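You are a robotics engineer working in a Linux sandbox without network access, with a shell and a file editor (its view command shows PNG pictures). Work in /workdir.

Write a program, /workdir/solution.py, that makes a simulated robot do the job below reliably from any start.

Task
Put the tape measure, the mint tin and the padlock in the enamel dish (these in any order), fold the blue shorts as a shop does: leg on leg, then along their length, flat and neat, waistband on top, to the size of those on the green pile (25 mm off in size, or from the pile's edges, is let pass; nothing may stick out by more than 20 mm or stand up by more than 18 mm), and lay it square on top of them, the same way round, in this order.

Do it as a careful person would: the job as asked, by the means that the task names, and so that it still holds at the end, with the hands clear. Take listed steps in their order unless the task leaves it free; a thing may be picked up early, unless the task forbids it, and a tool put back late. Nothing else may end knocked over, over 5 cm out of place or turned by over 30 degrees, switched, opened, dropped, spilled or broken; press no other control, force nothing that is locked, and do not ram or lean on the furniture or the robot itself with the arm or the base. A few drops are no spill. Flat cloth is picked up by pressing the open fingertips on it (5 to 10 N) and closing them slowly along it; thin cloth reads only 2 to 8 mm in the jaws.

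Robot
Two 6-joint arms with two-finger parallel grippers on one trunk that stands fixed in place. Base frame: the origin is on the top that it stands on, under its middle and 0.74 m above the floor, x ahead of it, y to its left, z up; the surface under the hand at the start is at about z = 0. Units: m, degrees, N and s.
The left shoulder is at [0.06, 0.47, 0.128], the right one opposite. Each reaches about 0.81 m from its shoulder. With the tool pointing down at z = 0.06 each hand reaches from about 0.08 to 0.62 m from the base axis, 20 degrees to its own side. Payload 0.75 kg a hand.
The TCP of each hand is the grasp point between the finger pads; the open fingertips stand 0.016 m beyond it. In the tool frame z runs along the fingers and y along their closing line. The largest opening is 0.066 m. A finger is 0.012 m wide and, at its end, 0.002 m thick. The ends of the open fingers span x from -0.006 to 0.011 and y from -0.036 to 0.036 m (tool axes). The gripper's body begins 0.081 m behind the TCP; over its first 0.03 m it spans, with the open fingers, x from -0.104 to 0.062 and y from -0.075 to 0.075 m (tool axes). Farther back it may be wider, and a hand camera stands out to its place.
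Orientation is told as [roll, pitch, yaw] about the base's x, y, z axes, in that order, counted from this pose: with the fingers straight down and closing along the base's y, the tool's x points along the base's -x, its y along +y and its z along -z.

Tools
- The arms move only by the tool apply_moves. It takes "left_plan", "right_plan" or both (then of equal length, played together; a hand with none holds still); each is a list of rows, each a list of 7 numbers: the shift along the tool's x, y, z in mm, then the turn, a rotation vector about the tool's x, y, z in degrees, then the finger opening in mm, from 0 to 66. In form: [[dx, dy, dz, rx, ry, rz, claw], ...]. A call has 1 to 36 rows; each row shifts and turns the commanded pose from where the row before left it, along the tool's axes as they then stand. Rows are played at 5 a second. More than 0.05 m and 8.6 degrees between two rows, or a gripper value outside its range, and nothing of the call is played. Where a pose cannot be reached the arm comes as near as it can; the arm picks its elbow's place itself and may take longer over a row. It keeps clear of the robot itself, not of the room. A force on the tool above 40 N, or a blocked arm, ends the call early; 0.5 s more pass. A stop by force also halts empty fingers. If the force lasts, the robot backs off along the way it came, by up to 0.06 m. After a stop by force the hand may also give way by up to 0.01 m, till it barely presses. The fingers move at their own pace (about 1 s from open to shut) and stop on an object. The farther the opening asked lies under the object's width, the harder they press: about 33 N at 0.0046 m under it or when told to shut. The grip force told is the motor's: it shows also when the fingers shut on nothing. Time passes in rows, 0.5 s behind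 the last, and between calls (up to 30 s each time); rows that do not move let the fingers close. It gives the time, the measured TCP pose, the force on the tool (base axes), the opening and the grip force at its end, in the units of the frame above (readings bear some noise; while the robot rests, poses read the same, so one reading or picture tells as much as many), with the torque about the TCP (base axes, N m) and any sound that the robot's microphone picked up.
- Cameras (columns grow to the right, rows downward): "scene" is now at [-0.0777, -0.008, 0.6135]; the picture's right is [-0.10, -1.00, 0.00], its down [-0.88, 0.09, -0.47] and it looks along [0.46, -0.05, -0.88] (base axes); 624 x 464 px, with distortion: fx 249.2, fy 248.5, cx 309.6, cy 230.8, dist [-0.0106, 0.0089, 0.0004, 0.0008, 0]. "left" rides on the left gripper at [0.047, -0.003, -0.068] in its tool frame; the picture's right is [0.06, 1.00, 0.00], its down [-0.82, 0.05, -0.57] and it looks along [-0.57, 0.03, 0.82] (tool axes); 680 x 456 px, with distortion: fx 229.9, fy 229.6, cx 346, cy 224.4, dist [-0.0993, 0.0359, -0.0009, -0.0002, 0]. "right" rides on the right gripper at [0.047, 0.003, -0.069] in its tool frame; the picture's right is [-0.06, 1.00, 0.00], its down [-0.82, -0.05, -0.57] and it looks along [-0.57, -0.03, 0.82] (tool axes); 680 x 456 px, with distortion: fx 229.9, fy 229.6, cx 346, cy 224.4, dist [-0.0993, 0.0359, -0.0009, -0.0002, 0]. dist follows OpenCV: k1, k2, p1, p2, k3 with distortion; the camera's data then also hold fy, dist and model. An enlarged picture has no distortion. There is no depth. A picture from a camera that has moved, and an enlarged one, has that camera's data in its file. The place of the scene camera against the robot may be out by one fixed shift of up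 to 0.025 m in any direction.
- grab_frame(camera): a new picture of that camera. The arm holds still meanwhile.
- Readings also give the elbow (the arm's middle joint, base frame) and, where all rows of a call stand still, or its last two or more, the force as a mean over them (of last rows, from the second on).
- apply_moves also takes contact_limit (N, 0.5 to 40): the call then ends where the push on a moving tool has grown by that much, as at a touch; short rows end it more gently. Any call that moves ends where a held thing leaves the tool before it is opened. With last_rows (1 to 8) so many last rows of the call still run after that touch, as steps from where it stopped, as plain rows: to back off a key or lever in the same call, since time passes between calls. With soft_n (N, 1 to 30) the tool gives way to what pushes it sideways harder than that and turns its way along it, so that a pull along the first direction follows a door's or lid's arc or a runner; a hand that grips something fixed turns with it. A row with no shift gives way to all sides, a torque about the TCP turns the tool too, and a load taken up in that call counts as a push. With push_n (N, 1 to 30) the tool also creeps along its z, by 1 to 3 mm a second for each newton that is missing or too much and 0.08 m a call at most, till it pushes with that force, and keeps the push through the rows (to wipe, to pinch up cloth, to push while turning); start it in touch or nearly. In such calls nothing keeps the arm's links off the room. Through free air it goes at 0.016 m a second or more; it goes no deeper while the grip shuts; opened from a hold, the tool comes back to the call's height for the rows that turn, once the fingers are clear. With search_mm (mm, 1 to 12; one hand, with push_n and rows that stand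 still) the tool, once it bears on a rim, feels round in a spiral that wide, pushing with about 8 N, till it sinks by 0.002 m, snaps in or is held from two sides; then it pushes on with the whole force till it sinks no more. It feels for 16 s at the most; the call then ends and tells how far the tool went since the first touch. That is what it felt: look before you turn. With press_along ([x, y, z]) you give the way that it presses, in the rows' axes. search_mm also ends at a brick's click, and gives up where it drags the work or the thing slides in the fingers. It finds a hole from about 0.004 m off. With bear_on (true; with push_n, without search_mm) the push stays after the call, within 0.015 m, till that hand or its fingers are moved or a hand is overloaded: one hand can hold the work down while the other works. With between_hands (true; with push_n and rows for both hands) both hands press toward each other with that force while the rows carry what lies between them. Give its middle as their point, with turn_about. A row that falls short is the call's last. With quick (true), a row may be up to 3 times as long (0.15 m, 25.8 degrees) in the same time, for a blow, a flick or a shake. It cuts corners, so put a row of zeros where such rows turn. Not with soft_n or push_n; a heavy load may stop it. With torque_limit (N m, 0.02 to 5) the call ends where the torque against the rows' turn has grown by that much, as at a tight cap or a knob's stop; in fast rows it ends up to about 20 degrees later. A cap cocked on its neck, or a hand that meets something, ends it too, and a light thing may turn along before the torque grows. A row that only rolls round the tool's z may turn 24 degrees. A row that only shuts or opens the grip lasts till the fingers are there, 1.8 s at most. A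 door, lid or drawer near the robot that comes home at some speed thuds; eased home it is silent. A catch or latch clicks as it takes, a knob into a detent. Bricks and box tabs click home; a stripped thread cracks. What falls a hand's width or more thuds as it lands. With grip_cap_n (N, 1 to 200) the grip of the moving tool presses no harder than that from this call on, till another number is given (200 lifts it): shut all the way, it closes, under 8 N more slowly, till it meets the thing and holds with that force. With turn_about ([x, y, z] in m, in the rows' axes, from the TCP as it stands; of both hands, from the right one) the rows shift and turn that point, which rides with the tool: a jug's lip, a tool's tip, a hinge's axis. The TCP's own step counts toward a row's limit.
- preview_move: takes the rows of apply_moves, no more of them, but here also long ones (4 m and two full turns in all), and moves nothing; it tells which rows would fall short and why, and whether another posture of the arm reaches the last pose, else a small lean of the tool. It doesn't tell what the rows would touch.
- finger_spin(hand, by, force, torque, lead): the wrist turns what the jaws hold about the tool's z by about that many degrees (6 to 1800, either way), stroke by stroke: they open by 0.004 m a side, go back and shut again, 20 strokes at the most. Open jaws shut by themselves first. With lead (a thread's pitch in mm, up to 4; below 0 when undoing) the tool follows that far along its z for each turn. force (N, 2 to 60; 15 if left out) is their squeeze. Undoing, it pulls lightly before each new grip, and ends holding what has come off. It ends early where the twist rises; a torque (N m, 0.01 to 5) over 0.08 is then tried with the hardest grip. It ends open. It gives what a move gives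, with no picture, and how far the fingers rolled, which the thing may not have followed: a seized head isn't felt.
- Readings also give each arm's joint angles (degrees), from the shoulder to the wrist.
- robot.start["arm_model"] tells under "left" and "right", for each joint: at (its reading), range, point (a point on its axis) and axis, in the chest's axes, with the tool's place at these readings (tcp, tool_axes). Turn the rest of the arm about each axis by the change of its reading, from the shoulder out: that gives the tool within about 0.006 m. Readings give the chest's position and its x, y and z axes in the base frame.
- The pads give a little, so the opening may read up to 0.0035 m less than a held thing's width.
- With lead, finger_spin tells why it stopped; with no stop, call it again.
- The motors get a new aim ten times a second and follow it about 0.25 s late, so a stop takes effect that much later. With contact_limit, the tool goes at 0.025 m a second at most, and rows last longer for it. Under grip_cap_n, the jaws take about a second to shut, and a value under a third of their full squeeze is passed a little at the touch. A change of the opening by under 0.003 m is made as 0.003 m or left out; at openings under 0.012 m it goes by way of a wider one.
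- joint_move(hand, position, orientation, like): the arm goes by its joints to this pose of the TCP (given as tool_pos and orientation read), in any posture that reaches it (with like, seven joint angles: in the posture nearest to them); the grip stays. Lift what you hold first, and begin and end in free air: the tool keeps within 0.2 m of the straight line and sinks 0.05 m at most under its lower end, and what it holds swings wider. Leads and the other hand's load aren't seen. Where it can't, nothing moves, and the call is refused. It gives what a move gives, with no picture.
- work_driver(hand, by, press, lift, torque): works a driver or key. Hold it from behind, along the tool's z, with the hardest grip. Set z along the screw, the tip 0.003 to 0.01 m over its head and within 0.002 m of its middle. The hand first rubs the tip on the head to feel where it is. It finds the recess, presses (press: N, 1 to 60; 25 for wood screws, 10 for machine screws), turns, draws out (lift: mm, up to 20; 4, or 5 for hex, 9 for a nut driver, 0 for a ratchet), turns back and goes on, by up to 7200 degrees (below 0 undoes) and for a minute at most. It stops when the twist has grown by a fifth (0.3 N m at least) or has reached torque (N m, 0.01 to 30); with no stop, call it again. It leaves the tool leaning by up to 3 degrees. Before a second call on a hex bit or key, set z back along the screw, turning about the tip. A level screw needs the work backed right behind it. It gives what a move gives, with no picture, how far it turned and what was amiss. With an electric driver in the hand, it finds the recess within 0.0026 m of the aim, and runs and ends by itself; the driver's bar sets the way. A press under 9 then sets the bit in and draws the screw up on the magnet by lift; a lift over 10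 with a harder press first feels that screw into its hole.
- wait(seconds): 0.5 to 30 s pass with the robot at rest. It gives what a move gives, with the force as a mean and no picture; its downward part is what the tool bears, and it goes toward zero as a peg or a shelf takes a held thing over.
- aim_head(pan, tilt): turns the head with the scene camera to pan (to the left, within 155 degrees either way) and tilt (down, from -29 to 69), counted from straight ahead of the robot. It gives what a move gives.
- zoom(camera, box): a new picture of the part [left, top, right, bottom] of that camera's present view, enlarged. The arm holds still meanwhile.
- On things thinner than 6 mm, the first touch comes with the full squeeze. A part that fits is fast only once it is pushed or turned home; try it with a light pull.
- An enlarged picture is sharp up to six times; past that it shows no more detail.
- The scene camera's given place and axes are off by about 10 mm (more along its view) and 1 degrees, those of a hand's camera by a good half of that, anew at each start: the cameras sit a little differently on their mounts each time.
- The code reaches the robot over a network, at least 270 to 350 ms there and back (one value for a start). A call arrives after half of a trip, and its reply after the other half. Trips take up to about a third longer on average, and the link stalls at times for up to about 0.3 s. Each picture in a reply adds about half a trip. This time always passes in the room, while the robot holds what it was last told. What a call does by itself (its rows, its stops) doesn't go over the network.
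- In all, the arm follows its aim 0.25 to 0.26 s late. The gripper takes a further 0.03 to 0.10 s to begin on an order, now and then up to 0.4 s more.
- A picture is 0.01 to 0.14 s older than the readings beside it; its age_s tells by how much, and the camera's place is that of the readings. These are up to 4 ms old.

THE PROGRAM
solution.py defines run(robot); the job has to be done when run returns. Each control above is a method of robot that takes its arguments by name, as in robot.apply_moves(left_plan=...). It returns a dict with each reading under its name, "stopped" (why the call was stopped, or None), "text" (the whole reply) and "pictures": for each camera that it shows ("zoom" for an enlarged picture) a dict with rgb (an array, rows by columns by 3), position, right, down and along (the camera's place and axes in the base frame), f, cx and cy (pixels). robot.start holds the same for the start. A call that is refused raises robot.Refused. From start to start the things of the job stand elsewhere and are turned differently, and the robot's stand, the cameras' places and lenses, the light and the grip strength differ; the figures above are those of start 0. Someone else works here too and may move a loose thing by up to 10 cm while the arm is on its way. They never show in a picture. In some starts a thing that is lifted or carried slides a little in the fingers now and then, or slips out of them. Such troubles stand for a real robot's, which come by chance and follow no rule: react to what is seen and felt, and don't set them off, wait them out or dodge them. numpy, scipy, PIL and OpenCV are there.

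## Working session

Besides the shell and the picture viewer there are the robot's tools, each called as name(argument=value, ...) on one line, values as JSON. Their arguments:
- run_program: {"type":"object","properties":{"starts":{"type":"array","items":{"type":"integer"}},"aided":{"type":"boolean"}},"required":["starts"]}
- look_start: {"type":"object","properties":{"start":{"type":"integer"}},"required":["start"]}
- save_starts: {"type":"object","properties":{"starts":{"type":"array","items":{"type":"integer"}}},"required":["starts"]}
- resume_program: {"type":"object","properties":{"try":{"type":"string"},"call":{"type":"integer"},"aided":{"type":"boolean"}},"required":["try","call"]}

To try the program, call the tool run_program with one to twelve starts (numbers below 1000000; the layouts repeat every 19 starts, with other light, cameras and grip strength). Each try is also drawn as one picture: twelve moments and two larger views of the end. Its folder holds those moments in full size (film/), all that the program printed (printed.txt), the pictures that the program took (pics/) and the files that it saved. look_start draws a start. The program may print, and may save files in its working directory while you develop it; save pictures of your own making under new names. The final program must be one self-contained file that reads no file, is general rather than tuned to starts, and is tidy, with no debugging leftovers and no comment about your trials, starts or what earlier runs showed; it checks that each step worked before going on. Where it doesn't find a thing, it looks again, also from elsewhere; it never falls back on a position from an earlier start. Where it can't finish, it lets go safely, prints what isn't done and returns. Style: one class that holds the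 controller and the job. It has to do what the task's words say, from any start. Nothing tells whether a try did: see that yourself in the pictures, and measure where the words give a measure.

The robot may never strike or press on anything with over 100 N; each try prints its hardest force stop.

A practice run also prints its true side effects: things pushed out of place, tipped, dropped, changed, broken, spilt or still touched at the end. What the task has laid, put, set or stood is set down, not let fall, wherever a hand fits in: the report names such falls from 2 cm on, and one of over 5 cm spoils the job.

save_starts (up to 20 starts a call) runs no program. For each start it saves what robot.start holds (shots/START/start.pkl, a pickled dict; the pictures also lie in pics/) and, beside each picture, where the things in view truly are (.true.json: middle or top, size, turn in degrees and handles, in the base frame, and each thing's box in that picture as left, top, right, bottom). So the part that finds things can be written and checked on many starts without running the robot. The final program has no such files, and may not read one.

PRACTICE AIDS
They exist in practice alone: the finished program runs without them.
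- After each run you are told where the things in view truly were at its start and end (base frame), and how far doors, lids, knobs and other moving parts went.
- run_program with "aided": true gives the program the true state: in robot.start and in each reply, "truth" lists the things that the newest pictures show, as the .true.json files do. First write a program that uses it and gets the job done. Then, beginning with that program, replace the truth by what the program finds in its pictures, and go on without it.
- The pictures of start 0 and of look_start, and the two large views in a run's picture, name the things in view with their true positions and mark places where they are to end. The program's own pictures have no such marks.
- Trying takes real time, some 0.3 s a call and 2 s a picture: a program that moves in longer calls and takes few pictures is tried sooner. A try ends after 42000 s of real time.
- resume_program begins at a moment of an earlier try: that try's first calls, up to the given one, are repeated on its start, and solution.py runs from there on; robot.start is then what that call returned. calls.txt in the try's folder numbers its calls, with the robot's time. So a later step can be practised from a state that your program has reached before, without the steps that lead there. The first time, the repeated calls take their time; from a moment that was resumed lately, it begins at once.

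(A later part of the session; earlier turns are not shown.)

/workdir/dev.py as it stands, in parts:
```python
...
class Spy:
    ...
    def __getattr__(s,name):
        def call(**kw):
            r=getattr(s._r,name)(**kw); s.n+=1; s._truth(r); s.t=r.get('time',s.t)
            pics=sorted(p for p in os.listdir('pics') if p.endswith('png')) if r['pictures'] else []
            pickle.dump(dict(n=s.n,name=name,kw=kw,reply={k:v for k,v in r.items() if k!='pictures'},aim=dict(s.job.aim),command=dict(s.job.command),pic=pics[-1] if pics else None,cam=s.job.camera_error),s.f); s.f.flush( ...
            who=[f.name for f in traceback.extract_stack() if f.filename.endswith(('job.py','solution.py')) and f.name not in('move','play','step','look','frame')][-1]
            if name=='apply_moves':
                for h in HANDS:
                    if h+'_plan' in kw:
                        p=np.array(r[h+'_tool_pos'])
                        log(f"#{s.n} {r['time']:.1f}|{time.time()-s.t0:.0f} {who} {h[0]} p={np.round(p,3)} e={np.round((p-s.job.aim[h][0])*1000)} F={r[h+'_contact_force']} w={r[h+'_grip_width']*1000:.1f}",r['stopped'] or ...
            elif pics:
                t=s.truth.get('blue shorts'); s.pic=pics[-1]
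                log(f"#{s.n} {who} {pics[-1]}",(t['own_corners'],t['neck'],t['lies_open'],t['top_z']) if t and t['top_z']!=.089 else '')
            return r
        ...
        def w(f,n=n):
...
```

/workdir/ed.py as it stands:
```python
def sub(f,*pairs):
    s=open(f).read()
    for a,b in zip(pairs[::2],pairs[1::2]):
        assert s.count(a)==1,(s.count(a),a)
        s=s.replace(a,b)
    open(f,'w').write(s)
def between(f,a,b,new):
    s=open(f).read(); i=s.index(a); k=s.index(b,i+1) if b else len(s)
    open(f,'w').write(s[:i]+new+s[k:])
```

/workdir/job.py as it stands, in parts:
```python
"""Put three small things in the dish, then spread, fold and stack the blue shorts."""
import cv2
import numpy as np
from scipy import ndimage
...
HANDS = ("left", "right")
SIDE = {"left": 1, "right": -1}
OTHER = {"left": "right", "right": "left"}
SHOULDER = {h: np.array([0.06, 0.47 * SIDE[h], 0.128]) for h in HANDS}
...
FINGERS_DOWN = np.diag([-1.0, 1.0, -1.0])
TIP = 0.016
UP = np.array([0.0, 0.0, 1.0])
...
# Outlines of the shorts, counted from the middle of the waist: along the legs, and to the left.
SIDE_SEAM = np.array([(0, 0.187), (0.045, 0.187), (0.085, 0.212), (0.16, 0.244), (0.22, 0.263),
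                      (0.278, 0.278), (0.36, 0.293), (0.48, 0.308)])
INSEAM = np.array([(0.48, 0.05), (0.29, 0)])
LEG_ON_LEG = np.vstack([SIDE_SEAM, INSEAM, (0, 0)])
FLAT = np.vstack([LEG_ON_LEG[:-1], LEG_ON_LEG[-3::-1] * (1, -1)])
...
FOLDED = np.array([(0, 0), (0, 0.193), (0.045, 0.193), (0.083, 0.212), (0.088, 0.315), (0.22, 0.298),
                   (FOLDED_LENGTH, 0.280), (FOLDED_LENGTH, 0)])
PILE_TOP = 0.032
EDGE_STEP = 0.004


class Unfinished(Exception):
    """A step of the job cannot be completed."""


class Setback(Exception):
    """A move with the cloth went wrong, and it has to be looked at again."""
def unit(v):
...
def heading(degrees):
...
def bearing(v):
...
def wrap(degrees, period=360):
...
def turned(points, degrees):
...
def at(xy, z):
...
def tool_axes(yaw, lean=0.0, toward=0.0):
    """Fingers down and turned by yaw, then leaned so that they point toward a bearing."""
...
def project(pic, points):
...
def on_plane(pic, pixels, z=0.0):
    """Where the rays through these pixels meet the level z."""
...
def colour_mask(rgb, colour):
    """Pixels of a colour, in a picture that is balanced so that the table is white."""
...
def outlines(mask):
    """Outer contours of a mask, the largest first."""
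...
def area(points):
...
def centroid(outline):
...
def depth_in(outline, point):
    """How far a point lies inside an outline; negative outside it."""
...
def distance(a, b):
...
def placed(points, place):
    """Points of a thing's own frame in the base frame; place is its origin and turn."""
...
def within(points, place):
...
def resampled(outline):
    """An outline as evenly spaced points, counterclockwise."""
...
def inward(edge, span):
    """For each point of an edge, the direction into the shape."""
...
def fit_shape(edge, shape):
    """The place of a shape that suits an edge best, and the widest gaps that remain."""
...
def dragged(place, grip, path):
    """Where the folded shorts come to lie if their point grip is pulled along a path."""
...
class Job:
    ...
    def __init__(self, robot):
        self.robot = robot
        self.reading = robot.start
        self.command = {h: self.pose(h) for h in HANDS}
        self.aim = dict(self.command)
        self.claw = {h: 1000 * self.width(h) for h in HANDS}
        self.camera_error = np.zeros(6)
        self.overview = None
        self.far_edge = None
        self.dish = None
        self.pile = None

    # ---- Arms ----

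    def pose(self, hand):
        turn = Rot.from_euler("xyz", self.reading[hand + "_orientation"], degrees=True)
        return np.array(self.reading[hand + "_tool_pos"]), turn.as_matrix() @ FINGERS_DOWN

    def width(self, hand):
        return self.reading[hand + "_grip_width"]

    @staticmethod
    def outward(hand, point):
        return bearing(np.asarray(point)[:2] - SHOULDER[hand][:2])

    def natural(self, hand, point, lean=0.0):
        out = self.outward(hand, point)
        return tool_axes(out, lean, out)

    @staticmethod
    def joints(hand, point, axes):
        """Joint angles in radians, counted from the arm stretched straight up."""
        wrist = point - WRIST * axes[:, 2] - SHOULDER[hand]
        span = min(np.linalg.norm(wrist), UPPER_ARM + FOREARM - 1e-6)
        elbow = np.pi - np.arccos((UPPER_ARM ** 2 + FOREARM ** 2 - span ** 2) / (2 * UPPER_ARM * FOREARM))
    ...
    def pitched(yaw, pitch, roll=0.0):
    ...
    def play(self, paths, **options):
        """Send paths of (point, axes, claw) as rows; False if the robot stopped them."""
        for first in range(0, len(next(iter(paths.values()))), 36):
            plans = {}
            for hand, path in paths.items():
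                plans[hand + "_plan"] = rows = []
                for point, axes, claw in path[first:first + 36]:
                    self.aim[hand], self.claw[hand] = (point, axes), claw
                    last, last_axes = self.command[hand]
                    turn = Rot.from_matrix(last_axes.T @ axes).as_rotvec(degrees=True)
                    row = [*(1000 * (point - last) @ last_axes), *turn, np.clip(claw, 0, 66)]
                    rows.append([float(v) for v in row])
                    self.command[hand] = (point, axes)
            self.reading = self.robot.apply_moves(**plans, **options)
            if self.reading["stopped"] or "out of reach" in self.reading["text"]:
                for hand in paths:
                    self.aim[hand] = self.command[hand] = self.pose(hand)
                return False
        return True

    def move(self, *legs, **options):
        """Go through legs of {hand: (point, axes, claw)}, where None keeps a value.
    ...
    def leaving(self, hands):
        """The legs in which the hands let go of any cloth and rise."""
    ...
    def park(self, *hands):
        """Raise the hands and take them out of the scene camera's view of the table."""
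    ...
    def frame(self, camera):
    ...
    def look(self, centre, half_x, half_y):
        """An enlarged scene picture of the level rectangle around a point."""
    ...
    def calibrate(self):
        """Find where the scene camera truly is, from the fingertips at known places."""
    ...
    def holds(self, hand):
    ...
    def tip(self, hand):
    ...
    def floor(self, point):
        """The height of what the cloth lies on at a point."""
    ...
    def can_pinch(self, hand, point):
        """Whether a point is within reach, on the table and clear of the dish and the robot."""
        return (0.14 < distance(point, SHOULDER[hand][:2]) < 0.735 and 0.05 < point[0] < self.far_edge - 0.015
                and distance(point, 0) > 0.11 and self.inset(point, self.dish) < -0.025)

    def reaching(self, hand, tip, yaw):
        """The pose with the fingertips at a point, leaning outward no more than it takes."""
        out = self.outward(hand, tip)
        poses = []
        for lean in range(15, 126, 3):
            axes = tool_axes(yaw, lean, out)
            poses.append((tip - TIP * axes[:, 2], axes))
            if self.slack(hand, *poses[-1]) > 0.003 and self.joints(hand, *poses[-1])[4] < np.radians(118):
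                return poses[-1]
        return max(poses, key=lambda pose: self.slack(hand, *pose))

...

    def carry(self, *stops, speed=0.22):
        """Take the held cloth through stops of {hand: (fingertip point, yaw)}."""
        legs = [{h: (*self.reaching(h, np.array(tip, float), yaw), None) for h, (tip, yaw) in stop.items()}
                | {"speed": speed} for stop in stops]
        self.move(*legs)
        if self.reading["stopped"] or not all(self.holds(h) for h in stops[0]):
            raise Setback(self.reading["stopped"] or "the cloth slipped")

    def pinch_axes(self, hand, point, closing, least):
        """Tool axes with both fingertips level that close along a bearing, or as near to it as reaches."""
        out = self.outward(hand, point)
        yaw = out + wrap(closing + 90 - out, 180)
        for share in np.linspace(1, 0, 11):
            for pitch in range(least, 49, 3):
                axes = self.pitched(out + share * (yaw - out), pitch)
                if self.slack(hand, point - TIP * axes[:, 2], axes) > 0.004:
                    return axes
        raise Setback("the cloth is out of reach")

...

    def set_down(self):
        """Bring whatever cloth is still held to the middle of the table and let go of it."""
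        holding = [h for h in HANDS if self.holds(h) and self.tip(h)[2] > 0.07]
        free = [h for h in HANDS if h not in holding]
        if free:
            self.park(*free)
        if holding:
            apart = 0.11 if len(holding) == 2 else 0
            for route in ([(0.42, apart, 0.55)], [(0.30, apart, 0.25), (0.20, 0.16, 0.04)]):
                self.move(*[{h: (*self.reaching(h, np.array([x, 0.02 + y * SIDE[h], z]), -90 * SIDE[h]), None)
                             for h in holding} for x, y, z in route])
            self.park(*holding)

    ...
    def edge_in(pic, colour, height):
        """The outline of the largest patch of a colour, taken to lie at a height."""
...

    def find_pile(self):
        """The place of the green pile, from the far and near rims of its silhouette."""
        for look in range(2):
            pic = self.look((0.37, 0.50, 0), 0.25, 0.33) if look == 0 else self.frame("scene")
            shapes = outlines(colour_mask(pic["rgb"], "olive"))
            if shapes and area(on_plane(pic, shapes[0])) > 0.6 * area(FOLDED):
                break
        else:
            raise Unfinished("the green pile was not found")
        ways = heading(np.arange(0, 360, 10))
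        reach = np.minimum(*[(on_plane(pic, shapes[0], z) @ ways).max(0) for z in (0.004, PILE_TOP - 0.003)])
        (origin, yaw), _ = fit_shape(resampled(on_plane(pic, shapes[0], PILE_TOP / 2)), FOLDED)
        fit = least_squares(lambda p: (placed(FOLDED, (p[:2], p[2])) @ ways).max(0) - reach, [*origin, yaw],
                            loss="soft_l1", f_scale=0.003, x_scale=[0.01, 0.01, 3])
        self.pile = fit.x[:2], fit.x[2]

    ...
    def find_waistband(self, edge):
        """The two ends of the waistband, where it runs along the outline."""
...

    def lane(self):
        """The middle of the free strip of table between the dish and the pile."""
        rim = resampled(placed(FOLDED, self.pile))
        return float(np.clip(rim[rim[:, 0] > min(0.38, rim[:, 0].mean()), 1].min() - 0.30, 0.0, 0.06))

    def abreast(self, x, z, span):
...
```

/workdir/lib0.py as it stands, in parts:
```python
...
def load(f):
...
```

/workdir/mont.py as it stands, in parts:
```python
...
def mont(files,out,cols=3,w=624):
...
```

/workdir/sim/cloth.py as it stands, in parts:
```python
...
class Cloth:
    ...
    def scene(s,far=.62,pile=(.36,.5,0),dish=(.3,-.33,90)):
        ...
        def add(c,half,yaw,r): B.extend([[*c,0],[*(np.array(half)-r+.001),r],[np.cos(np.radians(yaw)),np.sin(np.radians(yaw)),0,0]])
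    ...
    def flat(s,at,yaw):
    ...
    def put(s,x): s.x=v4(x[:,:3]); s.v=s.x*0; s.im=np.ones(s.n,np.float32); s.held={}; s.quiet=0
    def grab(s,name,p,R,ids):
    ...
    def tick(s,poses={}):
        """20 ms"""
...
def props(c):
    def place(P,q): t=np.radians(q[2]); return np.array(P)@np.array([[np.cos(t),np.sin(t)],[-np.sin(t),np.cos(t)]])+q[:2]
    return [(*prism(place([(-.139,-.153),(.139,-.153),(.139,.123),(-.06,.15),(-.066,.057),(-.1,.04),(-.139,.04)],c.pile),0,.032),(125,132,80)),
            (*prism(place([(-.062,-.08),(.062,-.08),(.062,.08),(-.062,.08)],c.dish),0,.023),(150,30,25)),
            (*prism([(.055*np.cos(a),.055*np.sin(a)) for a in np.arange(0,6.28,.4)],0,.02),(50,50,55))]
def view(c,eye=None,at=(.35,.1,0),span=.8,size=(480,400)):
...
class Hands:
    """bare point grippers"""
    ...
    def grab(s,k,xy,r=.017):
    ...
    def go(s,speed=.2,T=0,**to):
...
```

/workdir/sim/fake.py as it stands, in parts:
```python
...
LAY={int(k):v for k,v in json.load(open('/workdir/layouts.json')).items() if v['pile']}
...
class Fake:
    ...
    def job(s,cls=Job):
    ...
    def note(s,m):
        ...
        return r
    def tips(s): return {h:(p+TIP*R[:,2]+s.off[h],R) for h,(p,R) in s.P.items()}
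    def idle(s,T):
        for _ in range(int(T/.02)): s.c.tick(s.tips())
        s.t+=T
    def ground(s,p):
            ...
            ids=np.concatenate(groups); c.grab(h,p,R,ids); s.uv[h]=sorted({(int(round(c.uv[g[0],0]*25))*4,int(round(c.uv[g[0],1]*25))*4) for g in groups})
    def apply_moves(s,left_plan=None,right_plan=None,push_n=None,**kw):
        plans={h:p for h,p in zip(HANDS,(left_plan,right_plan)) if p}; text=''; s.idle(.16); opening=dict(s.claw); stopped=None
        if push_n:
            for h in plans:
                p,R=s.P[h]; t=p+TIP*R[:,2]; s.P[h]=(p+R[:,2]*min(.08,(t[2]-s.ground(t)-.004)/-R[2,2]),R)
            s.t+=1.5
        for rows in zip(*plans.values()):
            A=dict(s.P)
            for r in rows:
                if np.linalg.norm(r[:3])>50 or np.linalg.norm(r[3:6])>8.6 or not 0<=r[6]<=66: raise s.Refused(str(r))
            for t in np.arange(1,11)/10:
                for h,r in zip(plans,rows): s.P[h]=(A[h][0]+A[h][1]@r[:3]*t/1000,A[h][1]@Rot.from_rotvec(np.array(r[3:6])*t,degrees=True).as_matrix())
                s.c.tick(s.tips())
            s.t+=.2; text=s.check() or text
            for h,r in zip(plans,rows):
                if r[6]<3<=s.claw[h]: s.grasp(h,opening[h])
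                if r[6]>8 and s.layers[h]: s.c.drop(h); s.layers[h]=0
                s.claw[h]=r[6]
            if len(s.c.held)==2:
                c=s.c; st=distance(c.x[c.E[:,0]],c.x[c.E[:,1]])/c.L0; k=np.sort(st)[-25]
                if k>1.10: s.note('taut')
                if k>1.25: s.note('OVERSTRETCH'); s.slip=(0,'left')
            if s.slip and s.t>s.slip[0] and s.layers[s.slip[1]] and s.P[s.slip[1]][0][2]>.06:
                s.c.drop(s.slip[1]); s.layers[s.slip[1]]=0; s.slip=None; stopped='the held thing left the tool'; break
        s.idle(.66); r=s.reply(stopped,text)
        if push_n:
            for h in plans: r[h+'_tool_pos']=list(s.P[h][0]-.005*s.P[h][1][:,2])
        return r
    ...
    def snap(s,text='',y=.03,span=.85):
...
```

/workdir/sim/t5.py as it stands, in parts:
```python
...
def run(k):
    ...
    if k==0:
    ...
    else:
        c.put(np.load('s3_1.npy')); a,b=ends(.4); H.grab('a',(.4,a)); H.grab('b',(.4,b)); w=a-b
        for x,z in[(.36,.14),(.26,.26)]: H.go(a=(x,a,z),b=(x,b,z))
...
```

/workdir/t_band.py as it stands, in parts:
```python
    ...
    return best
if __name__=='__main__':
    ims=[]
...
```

```bash
cd /workdir
python3 - <<'E'
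from ed import *
F='src/40_cloth.py'
between(F,'    def pinch_axes(','    def set_down(','''    def pinch_lean(self, hand, tip, yaw, least):
        """The yaw nearest to the wanted one, and the least pitch, with which a hand reaches a point."""
        out = self.outward(hand, tip)
        for turn in out + np.linspace(1, 0, 16) * np.clip(wrap(yaw - out), -135, 135):
            for pitch in range(least, 49, 3):
                axes = self.pitched(turn, pitch)
                if self.slack(hand, tip - TIP * axes[:, 2], axes) > 0.002:
                    return turn, pitch
        raise Setback("the cloth is out of reach")

    def pinch(self, grips, opening=30, thickness=0.004, pitch=0):
        """Press the open fingertips on the cloth at {hand: (point, yaw)} and shut them."""
        tips = {h: at(grips[h][0], self.floor(grips[h][0]) + thickness) if h in grips else self.tip(h) for h in HANDS}
        pitch = max(pitch, int(min(250 * (0.32 - distance(*tips.values())), 39)),
                    *[self.pinch_lean(h, tips[h], grips[h][1], 0)[1] - 21 for h in grips])
        for _ in range(2):
            axes = {h: self.pitched(*self.pinch_lean(h, tips[h], grips[h][1], pitch)) for h in grips}
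            above = {h: (tips[h] + 0.05 * UP - 0.05 * axes[h][:, 2], axes[h], opening) for h in grips}
            down = {h: (tips[h] - TIP * axes[h][:, 2], None, None) for h in grips}
            if not self.move(*self.leaving(grips), above | {"speed": 0.24}, down | {"speed": 0.14}):
                raise Setback("the way to the cloth was blocked")
            press = unit(sum(-UP @ a for a in axes.values()))
            self.move({h: (None, None, None) for h in grips} | {"rows": 3},
                      {h: (None, None, 0) for h in grips} | {"rows": 3}, push_n=6, press_along=press.tolist())
            for hand in grips:
                point, way = self.aim[hand][0], axes[hand] @ press
                sunk = (self.pose(hand)[0][2] - 0.004 - point[2]) / way[2]
                self.aim[hand] = (point + sunk * way, self.aim[hand][1])
                self.lays[hand] = 0
            grips = {h: grip for h, grip in grips.items() if not self.holds(h)}
            if not grips:
                return
            opening += 20
        raise Setback("the fingers came up empty")

''')
between(F,'    @staticmethod\n    def edge_in(','    def find_pile(','''    def edge_in(self, pic):
        """The outline of the largest blue patch, taken to lie on the table and over the pile."""
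        shapes = outlines(colour_mask(pic["rgb"], "blue"))
        if not shapes or area(shapes[0]) < 400:
            return None
        pile, points = placed(FOLDED, self.pile), on_plane(pic, shapes[0], 0.005)
        for z in np.linspace(0, PILE_TOP, 7)[1:]:
            raised = on_plane(pic, shapes[0], z + 0.005)
            borne = np.array([depth_in(pile, p) > 1.3 * (z - PILE_TOP) - 0.015 for p in raised])
            points[borne] = raised[borne]
        return resampled(ndimage.gaussian_filter1d(points, 1.2, axis=0, mode="wrap"))

    def survey(self):
        """The outline of the blue shorts."""
        for _ in range(2):
            edge = self.edge_in(self.frame("scene"))
            if edge is not None:
                low, high = edge.min(0) - 0.04, edge.max(0) + 0.04
                middle = (low + high) / 2
                edge = self.edge_in(self.look(at(middle, self.floor(middle)), *(high - low) / 2))
            if edge is not None:
                return edge
            self.set_down()
        raise Unfinished("the blue shorts were not found")

''')
between(F,'    def lane(',None,'''    def abreast(self, x, z, span, lane=SPREAD_LANE):
        return {h: ((x, lane + SIDE[h] * span / 2, z), -90 * SIDE[h]) for h in HANDS}

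    def hang(self):
        """Raise both hands and part them until the cloth is nearly taut; gives its span and drop."""
        x, z = 0.40, 0.52
        span = distance(self.tip("left"), self.tip("right")) - 0.015
        rise = [{h: (at(self.tip(h), max(self.tip(h)[2], 0.14)), self.yaw(h)) for h in HANDS}]
        for _ in range(4):
            self.carry(*rise, self.abreast(x, z, span))
            rise = []
            pic = self.frame("scene")
            across, drops = np.linspace(-0.4, 0.4, 41) * span, np.arange(0, z, 0.003)
            pixels = project(pic, [(x, SPREAD_LANE + y, z - drop) for y in across for drop in drops])
            blue = ndimage.map_coordinates(colour_mask(pic["rgb"], "blue"), pixels.T[::-1], order=0)
            blue = blue.reshape(len(across), -1)
            sag = np.maximum(drops[blue.argmax(1)] - 0.005, 0)
            length = (np.hypot(span / 2 + across, sag) + np.hypot(span / 2 - across, sag)).max()
            slack, span = length - span, min(length, 0.66)
            if slack < 0.05 or length > span:
                break
        return span, min(drops[blue.any(0)].max(initial=0.2), LENGTH - 0.015)

    def lay_out(self, span, drop, lane=SPREAD_LANE):
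        """Sweep the hanging cloth onto the table, drawing it toward the robot."""
        far = min(0.66, NEAR + drop + 0.16)
        route = [(far, drop + 0.03), (far - 0.05, drop - 0.01), (far - 0.13, drop - 0.04), (NEAR + 0.09, 0.10)]
        self.carry(*[self.abreast(x, z, span, lane) for x, z in route],
                   self.abreast(NEAR, 0.012, min(span, 0.58), lane))
        self.lays = {h: count + 1 for h, count in self.lays.items()}

    def grip_inside(self, hand, edge, index, depth=0.022):
        """A pinch that closes across an edge, just inside it."""
        deep = inward(edge, 8)[index]
        point = edge[index] + depth * deep
        out = self.outward(hand, point)
        return point, out + wrap(bearing(deep) + 90 - out, 180)

    def pinch_outermost(self, edge, toward, hands, depth=0.022, thickness=0.004):
        """Pinch the cloth as far toward a bearing as can be reached, with the nearer of these hands."""
        for index in np.argsort(-edge @ heading(toward)):
            hand = min(hands, key=lambda h: distance(self.tip(h)[:2], edge[index]))
            grip = self.grip_inside(hand, edge, index, depth)
            if self.can_pinch(hand, grip[0]):
                return self.pinch({hand: grip}, 40, thickness)
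        raise Setback("the cloth is out of reach")

    def trail(self, hand):
        """Let the cloth hang from one hand, and draw its lowest tip out along the table."""
        side, top = SIDE[hand], 0.73
        yaw = -70 * side
        self.carry({hand: (at(self.tip(hand), 0.2), self.yaw(hand))}, {hand: ((0.25, 0.11 * side, 0.5), yaw)},
                   {hand: ((0.2, 0.09 * side, top), yaw)})
        pic = self.frame("scene")
        edge, camera = self.edge_in(pic), pic["position"]
        if edge is None:
            raise Setback("the hanging cloth did not show")
        drop = min(top - camera[2] * (1 - (0.2 - camera[0]) / (edge[:, 0].min() - camera[0])), top - 0.04)
        route = [(0.20, 0.04, 0.03), (0.26, 0.08, -0.02), (0.35, 0.13, -0.06), (0.47, 0.20, -0.20)]
        self.carry(*[{hand: ((x, y * side, max(drop + z, 0.08)), yaw)} for x, y, z in route])

    def pick_from_heap(self, edge):
        """Lift a heap by one end with one hand, and take the tip that hangs lowest with the other."""
        hand = max(HANDS, key=lambda h: (SIDE[h] * edge[:, 1]).max())
        self.pinch_outermost(edge, 70 * SIDE[hand], [hand], 0.03, 0.012)
        self.trail(hand)
        self.pinch_outermost(self.survey(), 180 + 25 * SIDE[hand], [OTHER[hand]])

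    def pinch_ends(self, ends):
        """Take both ends of a run of the outline, if the hands reach them."""
        along = bearing(ends[1] - ends[0])
        points = [ends[0] + turned((0.014, 0.016), along), ends[1] + turned((-0.014, 0.016), along)]
        points = dict(zip(HANDS, sorted(points, key=lambda p: -p[1])))
        if not all(self.can_pinch(h, points[h]) for h in HANDS):
            return False
        self.pinch({h: (points[h], bearing(points[OTHER[h]] - points[h])) for h in HANDS}, 36)
        return True

    def spread(self, edge):
        """One round of taking a better hold, letting the shorts hang out and laying them down."""
        ends = self.find_waistband(edge) if area(edge) > 0.3 * area(FLAT) else None
        if ends and distance(*ends) > 0.22 and self.pinch_ends(ends):
            self.lay_out(*self.hang(), self.folding_lane())
            self.park(*HANDS)
            return
        if all(self.holds(h) for h in HANDS):
            self.pinch_outermost(edge, 0, [h for h in HANDS if self.lays[h] > 1] or HANDS)
        else:
            self.pick_from_heap(edge)
        self.lay_out(*self.hang())

    # ---- Folding and stacking ----

    def folding_lane(self):
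        """Where the middle of the shorts is to lie, so that no pinch falls on the pile's side."""
        return 0.135 if self.floor((NEAR + FOLD_AT - 0.016, 0.37)) else 0.11

    @staticmethod
    def sides_at(edge, place, along):
        """How far to the right and to the left the cloth reaches, this far from the waist."""
        own = within(edge, place)
        across = own[abs(own[:, 0] - along) < 0.008, 1]
        if not len(across):
            raise Setback("the shorts do not lie as expected")
        return across.min(), across.max()

    def fold_legs(self, edge, place):
        """Roll the right half onto the left one, by its waist corner and its side seam."""
        for thigh in np.arange(0.40, 0.25, -0.01):
            if self.can_pinch("left", placed((thigh, self.sides_at(edge, place, thigh)[0] + 0.016), place)):
                break
        ways = {}
        for hand, along in (("right", 0.024), ("left", thigh)):
            right, left = self.sides_at(edge, place, along)
            ways[hand] = placed([(along, right + 0.016), (along, left - 0.032)], place)
        self.pinch({h: (ways[h][0], place[1] - 90 * SIDE[h]) for h in HANDS}, pitch=42)
        stops = []
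        for angle in np.linspace(0, np.pi, 7)[1:]:
            share = (1 - np.cos(angle)) / 2
            stops.append({h: (at(a + share * (b - a), 0.014 + 0.17 * distance(a, b) * np.sin(angle)
                                 + share * self.floor(b)), place[1] - 90 * SIDE[h]) for h, (a, b) in ways.items()})
        self.carry(*stops, speed=0.15, lean=48)
        self.park(*HANDS)

    def plan_pull(self, place, grip):
        """The cost and path of the best way to pull the folded shorts onto the pile by a point of theirs."""
        start, goal = placed(grip, place), placed(grip, self.pile)
        ahead = bearing(grip - centroid(FOLDED))
        paths = [[goal]] + [[goal - back * heading(self.pile[1] + ahead + turn), goal]
                            for back in (0.04, 0.08, 0.12) for turn in range(-45, 46, 15)]
        plans = []
        for path in paths:
            cost = distance(placed(FOLDED, dragged(place, grip, path)), placed(FOLDED, self.pile)).max()
            for count, (a, b) in enumerate(zip([start] + path, path)):
                lag = abs(wrap(bearing(b - a) - ahead - dragged(place, grip, path[:count])[1]))
                cost += distance(a, b) * (0.02 + 0.02 * (lag / 50) ** 6)
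            plans.append((cost, path))
        return min(plans, key=lambda plan: plan[0])

    def plan_landing(self, grips):
        """Where both hands can lay the folded shorts so that the left one can pull them onto the pile."""
        plans = []
        for x, short, yaw in product(np.arange(0.36, 0.49, 0.03), (0, 0.04), range(-30, 21, 5)):
            corner = np.array([x, SHOULDER["right"][1] + np.sqrt(0.765 ** 2 - (x - SHOULDER["right"][0]) ** 2) - short])
            place = corner - turned(grips["right"], yaw), yaw
            swept = placed(FOLDED - (RUN_UP, 0), place)
            if max(depth_in(swept, SHOULDER["left"]) + 0.08, depth_in(swept, (0, 0)) + 0.06) < 0:
                plans.append((*self.plan_pull(place, grips["left"]), place))
        return min(plans, key=lambda plan: plan[0])[1:]

    def pull(self, place, grip, path):
        """Draw the folded shorts, held by the left hand, along a path over the pile, and let go."""
        points = np.vstack([np.linspace(a, b, 4)[1:] for a, b in zip([placed(grip, place)] + path, path)])
        heights = PILE_TOP + np.minimum(0.010 + 0.4 * distance(points, points[-1]), 0.03)
        turns = [dragged(place, grip, points[:count + 1])[1] - place[1] for count in range(len(points))]
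        self.carry(*[{"left": (at(p, z), self.yaw("left") + turn)} for p, z, turn in zip(points, heights, turns)],
                   speed=0.10)
        self.park(*HANDS)

    def fold_across(self, edge, place):
        """Lift the shorts by the line of the second fold, lay them doubled, and pull them onto the pile."""
        right, left = self.sides_at(edge, place, FOLD_AT)
        pile = placed(FOLDED, self.pile)
        for inset in np.arange(0.028, 0.07, 0.005):
            grips = {"right": np.array([FOLD_AT, right + 0.024]), "left": np.array([FOLD_AT, left - inset])}
            if not -0.024 < depth_in(pile, placed(grips["left"], place)) < 0.010:
                break
        path, landing = self.plan_landing(grips)
        self.pinch({h: (placed(grips[h], place), place[1] - 90 * SIDE[h]) for h in HANDS}, 40, 0.006)

        def over(spot, back, z):
            return {h: (at(placed(grips[h] - (back, 0), spot), z), spot[1] - 90 * SIDE[h]) for h in HANDS}

        self.carry(over(place, 0.01, 0.15), over(place, 0.10, FOLD_AT + 0.07),
                   over(landing, FOLD_AT + RUN_UP, FOLD_AT + 0.06), over(landing, FOLD_AT - 0.04, FOLD_AT),
                   over(landing, 0.05, 0.09), over(landing, 0, PILE_TOP + 0.012), speed=0.16)
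        self.move(*self.leaving(["right"]))
        self.pull(landing, grips["left"], path)

    def square_up(self, edge, place):
        """Pull the folded shorts by whichever end of their fold brings them best onto the pile."""
        fold = within(edge, place)[:, 0].max() - 0.016
        right, left = self.sides_at(edge, place, fold - 0.015)
        grips = np.array([(fold, right + 0.025), (fold, left - 0.028)])
        _, path, grip = min(((*self.plan_pull(place, grip), grip) for grip in grips), key=lambda plan: plan[0])
        self.pinch({"left": (placed(grip, place), place[1] - 90)}, 50, 0.012)
        self.pull(place, grip, path)

    def advance(self):
        """Look at the shorts and do the next thing that they need; True once they lie on the pile."""
        edge = self.survey()
        if not any(self.holds(h) for h in HANDS):
            for shape, tolerance, action in ((FLAT, 0.06, self.fold_legs), (LEG_ON_LEG, 0.045, self.fold_across),
                                             (FOLDED, 0.04, self.square_up)):
                place, misfit = fit_shape(edge, shape)
                if misfit < tolerance and abs(place[1]) < 60:
                    if shape is FOLDED and distance(placed(shape, place), placed(shape, self.pile)).max() < 0.018:
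                        return True
                    action(edge, place)
                    return False
        self.spread(edge)
        return False

    def stack_shorts(self):
        self.find_pile()
        for _ in range(30):
            try:
                if self.advance():
                    return
            except Setback as setback:
                print(f"Looking at the shorts again: {setback}.")
                self.set_down()
        raise Unfinished("the shorts did not come out neat")

    # ---- The job ----

    def run(self):
        steps = {"the things into the dish": self.fill_dish, "the shorts folded and on the pile": self.stack_shorts}
        try:
            self.calibrate()
            for name, step in list(steps.items()):
                step()
                del steps[name]
        except (Unfinished, self.robot.Refused) as problem:
            self.set_down()
            print(f"Not done: {', '.join(steps)} ({problem}).")

''')
sub(F,'def reaching(self, hand, tip, yaw):','def reaching(self, hand, tip, yaw, least=15):','for lean in range(15, 126, 3):','for lean in range(least, 126, 3):',
 'def carry(self, *stops, speed=0.22):','def carry(self, *stops, speed=0.22, lean=15):',
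 '''        legs = [{h: (*self.reaching(h, np.array(tip, float), yaw), None) for h, (tip, yaw) in stop.items()}
                | {"speed": speed} for stop in stops]
''','''        legs = []
        for stop in stops:
            tips = {h: np.array(stop[h][0], float) if h in stop else self.tip(h) for h in HANDS}
            least = max(lean, self.lean_apart(tips))
            legs.append({h: (*self.reaching(h, tips[h], stop[h][1], least), None) for h in stop} | {"speed": speed})
''',
 'int(min(250 * (0.32 - distance(*tips.values())), 39))','self.lean_apart(tips)',
 '    def carry(self','''    @staticmethod
    def lean_apart(tips):
        """The lean that keeps the grippers' bodies clear of each other."""
        return int(min(280 * (0.33 - distance(*tips.values())), 45))

    def carry(self''','< 0.735 and','< 0.745 and')
sub('src/10_head.py','import cv2\n','from itertools import product\n\nimport cv2\n','SIDE_SEAM = np','LENGTH = 0.48\nSIDE_SEAM = np','(0.48, 0.308)','(LENGTH, 0.308)','(0.48, 0.05)','(LENGTH, 0.05)',
 'EDGE_STEP = 0.004\n','''EDGE_STEP = 0.004
FOLD_AT = 0.278
RUN_UP = 0.04
# Where the hands end when they lay the shorts out.
NEAR, SPREAD_LANE = 0.135, 0.04
''')
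sub('src/20_ctrl.py','''        self.command = {h: self.pose(h) for h in HANDS}
        self.aim = dict(self.command)
''','''        self.aim = {h: self.pose(h) for h in HANDS}
''','        self.pile = None\n','        self.pile = None\n        self.lays = dict.fromkeys(HANDS, 0)\n',
'''                    self.aim[hand], self.claw[hand] = (point, axes), claw
                    last, last_axes = self.command[hand]
''','''                    last, last_axes = self.aim[hand]
''','                    self.command[hand] = (point, axes)\n','                    self.aim[hand], self.claw[hand] = (point, axes), claw\n',
'self.aim[hand] = self.command[hand] = self.pose(hand)','self.aim[hand] = self.pose(hand)')
sub('dev.py','command=dict(s.job.command),','state={k:v for k,v in vars(s.job).items() if k not in("robot","reading","overview")},')
sub('sim/fake.py','push_n=None,**kw','push_n=None,press_along=(0,0,1),**kw','s.P[h]=(p+R[:,2]*min(.08,(t[2]-s.ground(t)-.004)/-R[2,2]),R)','w=R@press_along; s.P[h]=(p+w*min(.08,(t[2]-s.ground(t)-.001)/-w[2]),R)',"list(s.P[h][0]-.005*s.P[h][1][:,2])","list(s.P[h][0]+.004*UP)")
E
sh build.sh; grep -n "command" job.py; cat > sim/f1.py <<'E'
from fake import *
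from multiprocessing import Pool
import traceback,time
def run(k):
    r=Fake(k,k); j=r.job(); c=r.c; c.flat((.5,.03),180); c.x[:,2]+=.036
    c.flat((.13,.06),0); c.x[:,2]+=.036; r.idle(1); t0=time.time()
    pull=j.pull
    def p(*a): r.snap('landing %s\n%s'%(np.round([*a[0][0],a[0][1]],2),np.round(a[2],2).tolist()),.3); pull(*a)
    j.pull=p
    try:
        j.find_pile()
        j.pinch_ends([np.array([.13,.247]),np.array([.13,-.127])]); j.lay_out(*j.hang(),j.folding_lane()); j.park(*HANDS); r.snap(str(k),.2)
        for n in range(4):
            try:
                if j.advance(): r.note('done'); break
            except Setback as e: r.note(str(e)); j.set_down()
            r.snap(f'top {c.x[:,2].max():.3f}\nL{r.uv.get("left")}\nR{r.uv.get("right")}',.3)
    except Exception: traceback.print_exc()
    print(k,round(r.t),round(time.time()-t0),r.notes,flush=True)
    return (r.film+[r.film[0]*0]*6)[:6]
mont(sum(Pool(2).map(run,map(int,sys.argv[1:]),1),[]),'/workdir/v/a.png',6,320)
E
cd sim; export OMP_NUM_THREADS=1 OPENBLAS_NUM_THREADS=1; time timeout 500 python3 f1.py 1 9 7 4
```

```text
1 143 139 ['17 right out of reach', '47 right out of reach', '76 right out of reach', '98 right near post', '124 left joint limit bend', '125 right near post', '128 left joint limit bend']
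9 121 195 ['65 right near post', '98 the fingers came up empty', '118 the fingers came up empty']
7 147 101 ['17 right out of reach', '47 right out of reach', '77 right out of reach', '106 right out of reach', '136 right out of reach']
4 111 180 ['65 right near post', '87 left out of reach', '89 the way to the cloth was blocked', '107 the fingers came up empty']
real	6m19.711s
user	9m46.602s
sys	0m2.747s
```

View /workdir/v/a.png

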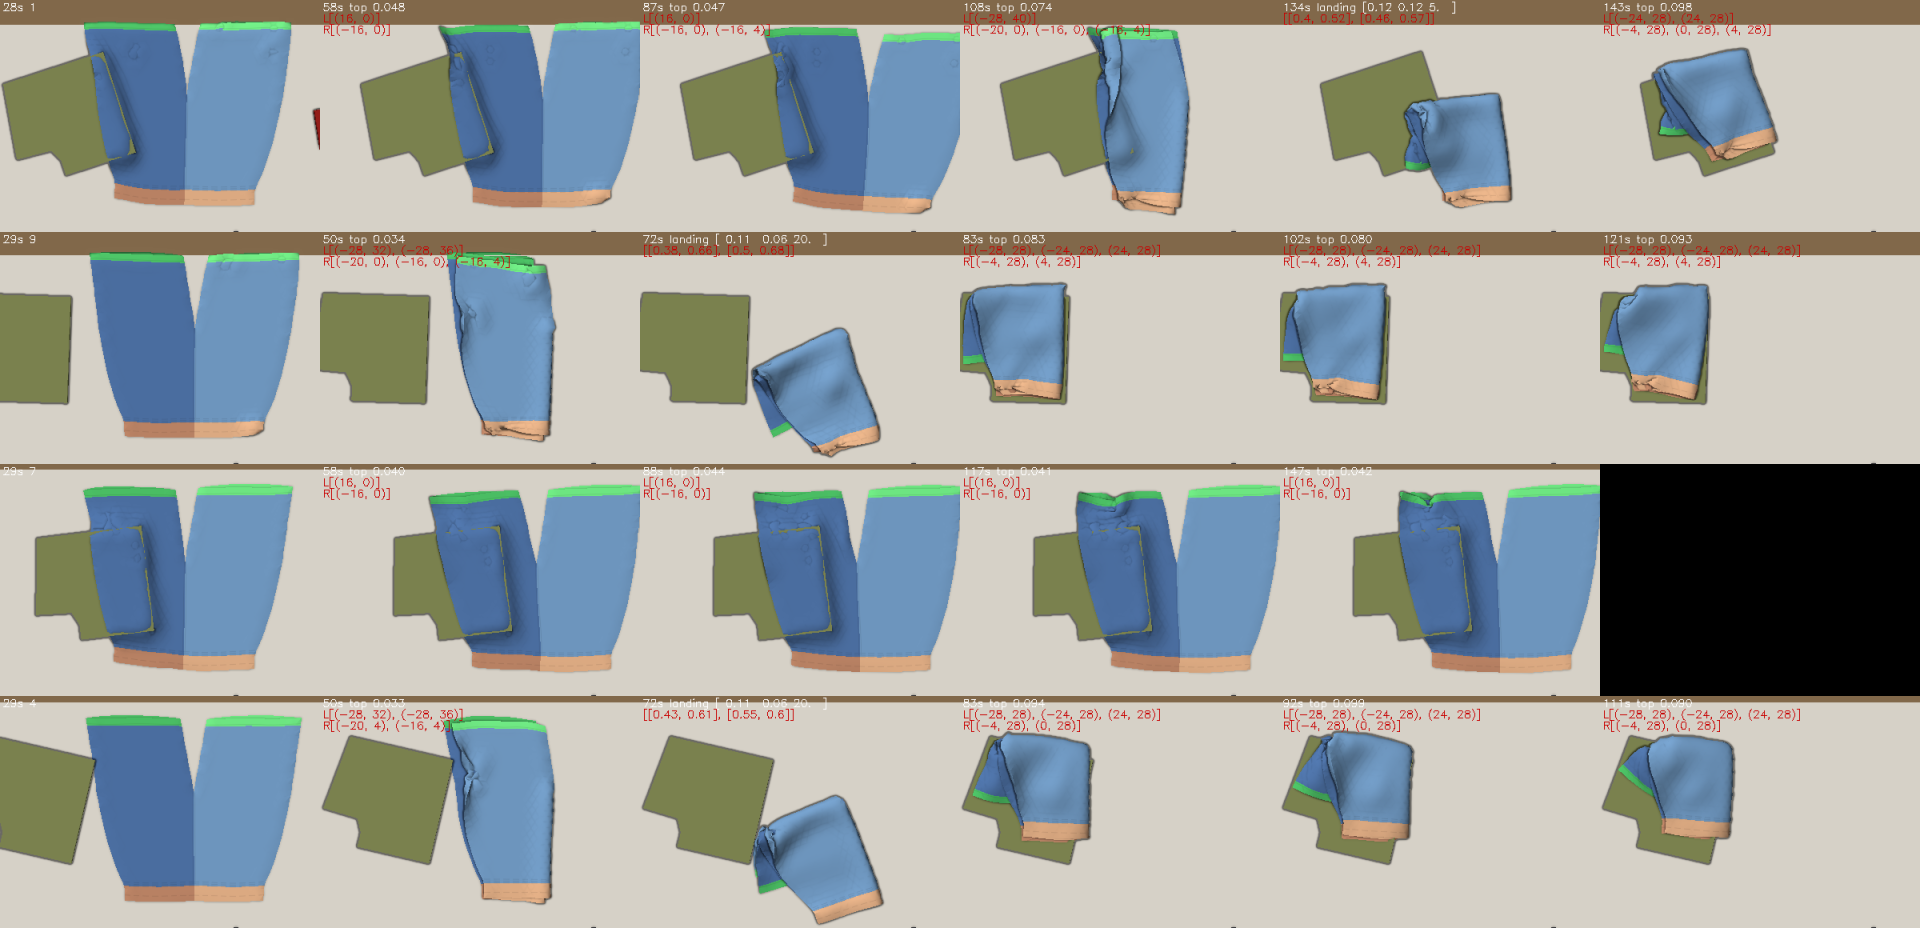

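```bash
cd /workdir; python3 - <<'E'
from ed import *
F='src/40_cloth.py'
sub(F,'far = min(0.66, NEAR + drop + 0.16)','far = min(0.62, NEAR + drop + 0.16)')
between(F,'        for x, short, yaw in product(','        return min(plans, key=lambda plan: plan[0])[1:]','''        for out, reach, yaw in product(range(50, 68, 2), (0.73, 0.77), LANDING_YAWS):
            place = SHOULDER["right"][:2] + reach * heading(out) - turned(grips["right"], yaw), yaw
            first = {h: placed(grips[h] - (FOLD_AT + RUN_UP, 0), place) for h in HANDS}
            hanging = placed(np.linspace((-RUN_UP, 0), (-RUN_UP, FOLDED[:, 1].max())), place)
            if (first["right"][0] > 0.115 and distance(first["left"], SHOULDER["left"][:2]) > 0.16
                    and distance(hanging, SHOULDER["left"][:2]).min() > 0.11):
                plans.append((*self.plan_pull(place, grips["left"]), place))
''')
sub('src/10_head.py','RUN_UP = 0.04','RUN_UP = 0.025\nLANDING_YAWS = range(-25, 16, 5)')
sub('sim/cloth.py',"(-.139,-.153),(.139,-.153),(.139,.123),(-.06,.15),(-.066,.057),(-.1,.04),(-.139,.04)],c.pile),0,.032)","(-.137,-.151),(.137,-.151),(.137,.123),(-.05,.158),(-.056,.057),(-.094,.038),(-.137,.038)],c.pile),0,.026)")
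sub('sim/fake.py',"return {h:(p+TIP*R[:,2]+s.off[h],R) for h,(p,R) in s.P.items()}","return {h:(p+TIP*R[:,2]+s.off[h]+.002*UP,tool_axes(2*bearing(Rot.from_matrix(R@FINGERS_DOWN).as_quat()[[3,2]]))) for h,(p,R) in s.P.items()}",
 "for _ in range(int(T/.02)): s.c.tick(s.tips())","tips=s.tips()\n        for _ in range(int(T/.02)): s.c.tick(tips)")
E
sh build.sh; cat > sim/f2.py <<'E'
from fake import *
import job
from multiprocessing import Pool
import traceback,time
def run(a):
    k,v=a; job.LANDING_YAWS=[range(-25,-9,5),range(0,16,5)][v]
    r=Fake(k,k); j=r.job(); c=r.c; c.put(np.load('s3_1.npy')+(0,j.folding_lane()-.04,.036,0)); r.idle(1); t0=time.time()
    pull=j.pull
    def p(*a): r.snap('%d landing %s\n%s'%(k,np.round([*a[0][0],a[0][1]],2),np.round(a[2],2).tolist()),.4); pull(*a)
    j.pull=p
    try:
        j.advance(); pl,m=fit_shape(j.survey(),FOLDED)
        r.snap(f'top {c.x[:,2].max():.3f} fit {m:.3f} dyaw {pl[1]-j.pile[1]:.0f} err {distance(placed(FOLDED,pl),placed(FOLDED,j.pile)).max():.3f}',.4)
    except Exception: traceback.print_exc()
    print(a,round(r.t),round(time.time()-t0),r.notes,flush=True)
    return (r.film+[r.film[0]*0]*2)[:2]
mont(sum(Pool(2).map(run,[(int(k),v) for k in sys.argv[1:] for v in(0,1)],1),[]),'/workdir/v/a.png',4,400)
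E
cd sim; export OMP_NUM_THREADS=1 OPENBLAS_NUM_THREADS=1; time timeout 560 python3 f2.py 1 9 4
```

```text
(1, 1) 33 44 []
(1, 0) 32 48 ['16 right out of reach']
(9, 0) 34 44 []
(9, 1) 34 45 []
(4, 0) 32 52 ['16 right out of reach']
(4, 1) 33 54 []
real	2m37.705s
user	5m2.421s
sys	0m0.864s
```

View /workdir/v/a.png

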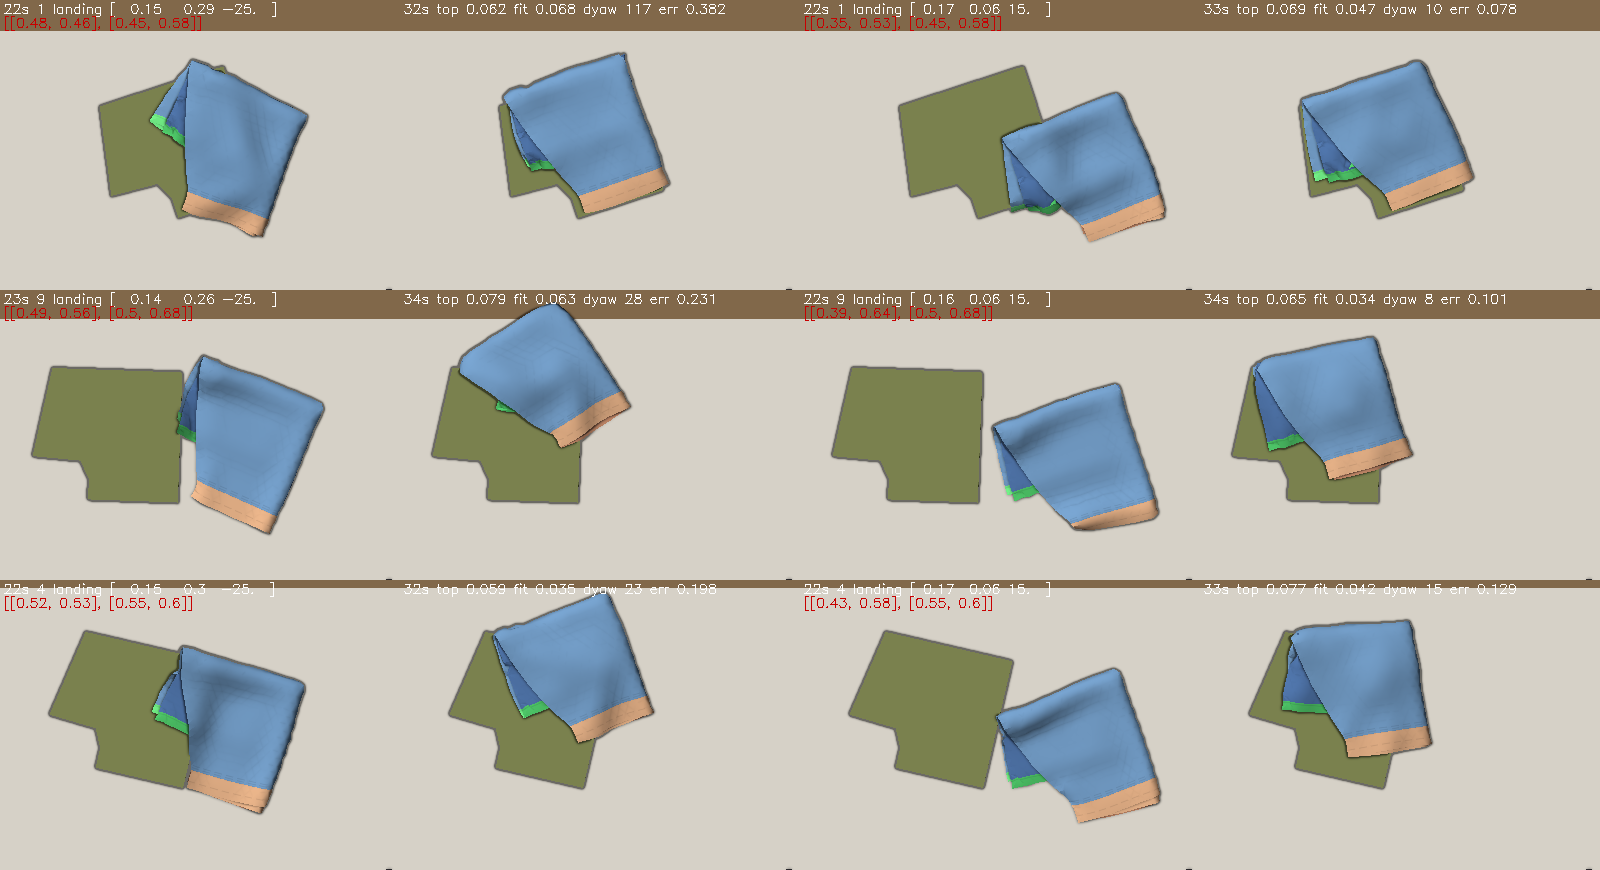

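```bash
cd /workdir/sim
export OMP_NUM_THREADS=1 OPENBLAS_NUM_THREADS=1; cat > t8.py <<'E'
from fake import *
from multiprocessing import Pool
import os
def packet():
    c=Cloth(); c.scene(.9,(5,5,0),(5,-5,0)); H=Hands(c); c.flat((0,0),0); H.go(T=.3); arc=lambda x,r,t:(x,-r*np.cos(t),.01+.33*r*np.sin(t))
    H.grab('b',(.015,-.178)); H.grab('a',(.37,-.28))
    for i in range(1,13): t=i*np.pi/12; H.go(b=arc(.015,.165,t),a=arc(.37,.265,t))
    H.drop(); H.go(T=1); H.grab('a',(.278,.255)); H.grab('b',(.278,.015))
    for x,z in[(.26,.14),(.16,.29),(-.03,.3),(.04,.265),(.2,.1),(.278,.02)]: H.go(a=(x,.255,z),b=(x,.015,z))
    H.drop(); H.go(T=1); x=c.x[:,:3].copy(); print(x.min(0),x.max(0)); x[:,:2]-=x[:,:2].min(0); np.save('packet.npy',x)
if not os.path.exists('packet.npy'): packet()
G=dict(FL=(.262,.255),NL=(.10,.285),M=(.17,.225),M2=(.2,.24),W=(.018,.17),MB=(.16,.28),FR=(.262,.02),NR=(.1,.03))
class T:
    def __init__(s,k,land,**kw):
        L=LAY[k]; s.c=c=Cloth(**kw); c.scene(.61,tuple(L['pile'])); p=L['pile']; s.pile=(p[:2]-turned((.139,.155),p[2]),p[2]); s.x0=x=np.load('packet.npy')
        c.put(np.c_[placed(x[:,:2],(np.array(land[:2]),land[2])),x[:,2]+.033]); s.H=Hands(c); s.H.go(T=.6); s.ims=[]
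    def place(s):
        a=s.x0[:,:2]; b=s.c.x[:,:2]; m=(a-a.mean(0)).T@(b-b.mean(0)); yaw=bearing((m[0,0]+m[1,1],m[0,1]-m[1,0])); pl=b.mean(0)-turned(a.mean(0),yaw),yaw
        return pl,np.percentile(distance(placed(a,pl),b),99)
    def pull(s,g,path,z=.045,twist=0):
        H=s.H; i=np.argmin(distance(s.x0[:,:2],G[g])); p=s.c.x[i,:2].copy(); H.grab('a',p); H.go(.1,a=(*p,max(z,H.p['a'][0][2]+.008)))
        for n,q in enumerate(path): H.go(.12,a=(*placed(np.add(G[g],q),s.pile),z,twist*(n+1)/len(path)))
        H.drop(); H.go(T=.5); pl,d=s.place(); im=view(s.c,at=(.36,.47,0),span=.65,size=(400,290))
        cv2.putText(im,f'{g} dyaw {pl[1]-s.pile[1]:.0f} def {d:.3f} top {s.c.x[:,2].max():.3f}',(4,280),0,.55,(0,0,200)); s.ims.append(im)
def run(a):
    t=T(*a[:2])
    for p in a[2:]: t.pull(*p)
    return (t.ims+[t.ims[0]*0])[:2]
if __name__=='__main__':
    A=(.2,.15,-5)
    V=[(9,A,('FL',[(-.04,-.12)],.055),(g,[(0,0)])) for g in('NL','M','MB','W')]+[(9,A,(g,[(0,0)],.05)) for g in('NL','M','M2')]+[(9,A,('NL',[(-.05,-.1)],.055),('FL',[(0,0)]))]
    mont(sum(Pool(2).map(run,V,1),[]),'/workdir/v/a.png',4,400)
E
time python3 t8.py
```

```text
[-0.00255253  0.00334369  0.001     ] [0.3054486  0.3079455  0.03529252]
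real	1m17.015s
user	2m9.668s
sys	0m0.314s
```

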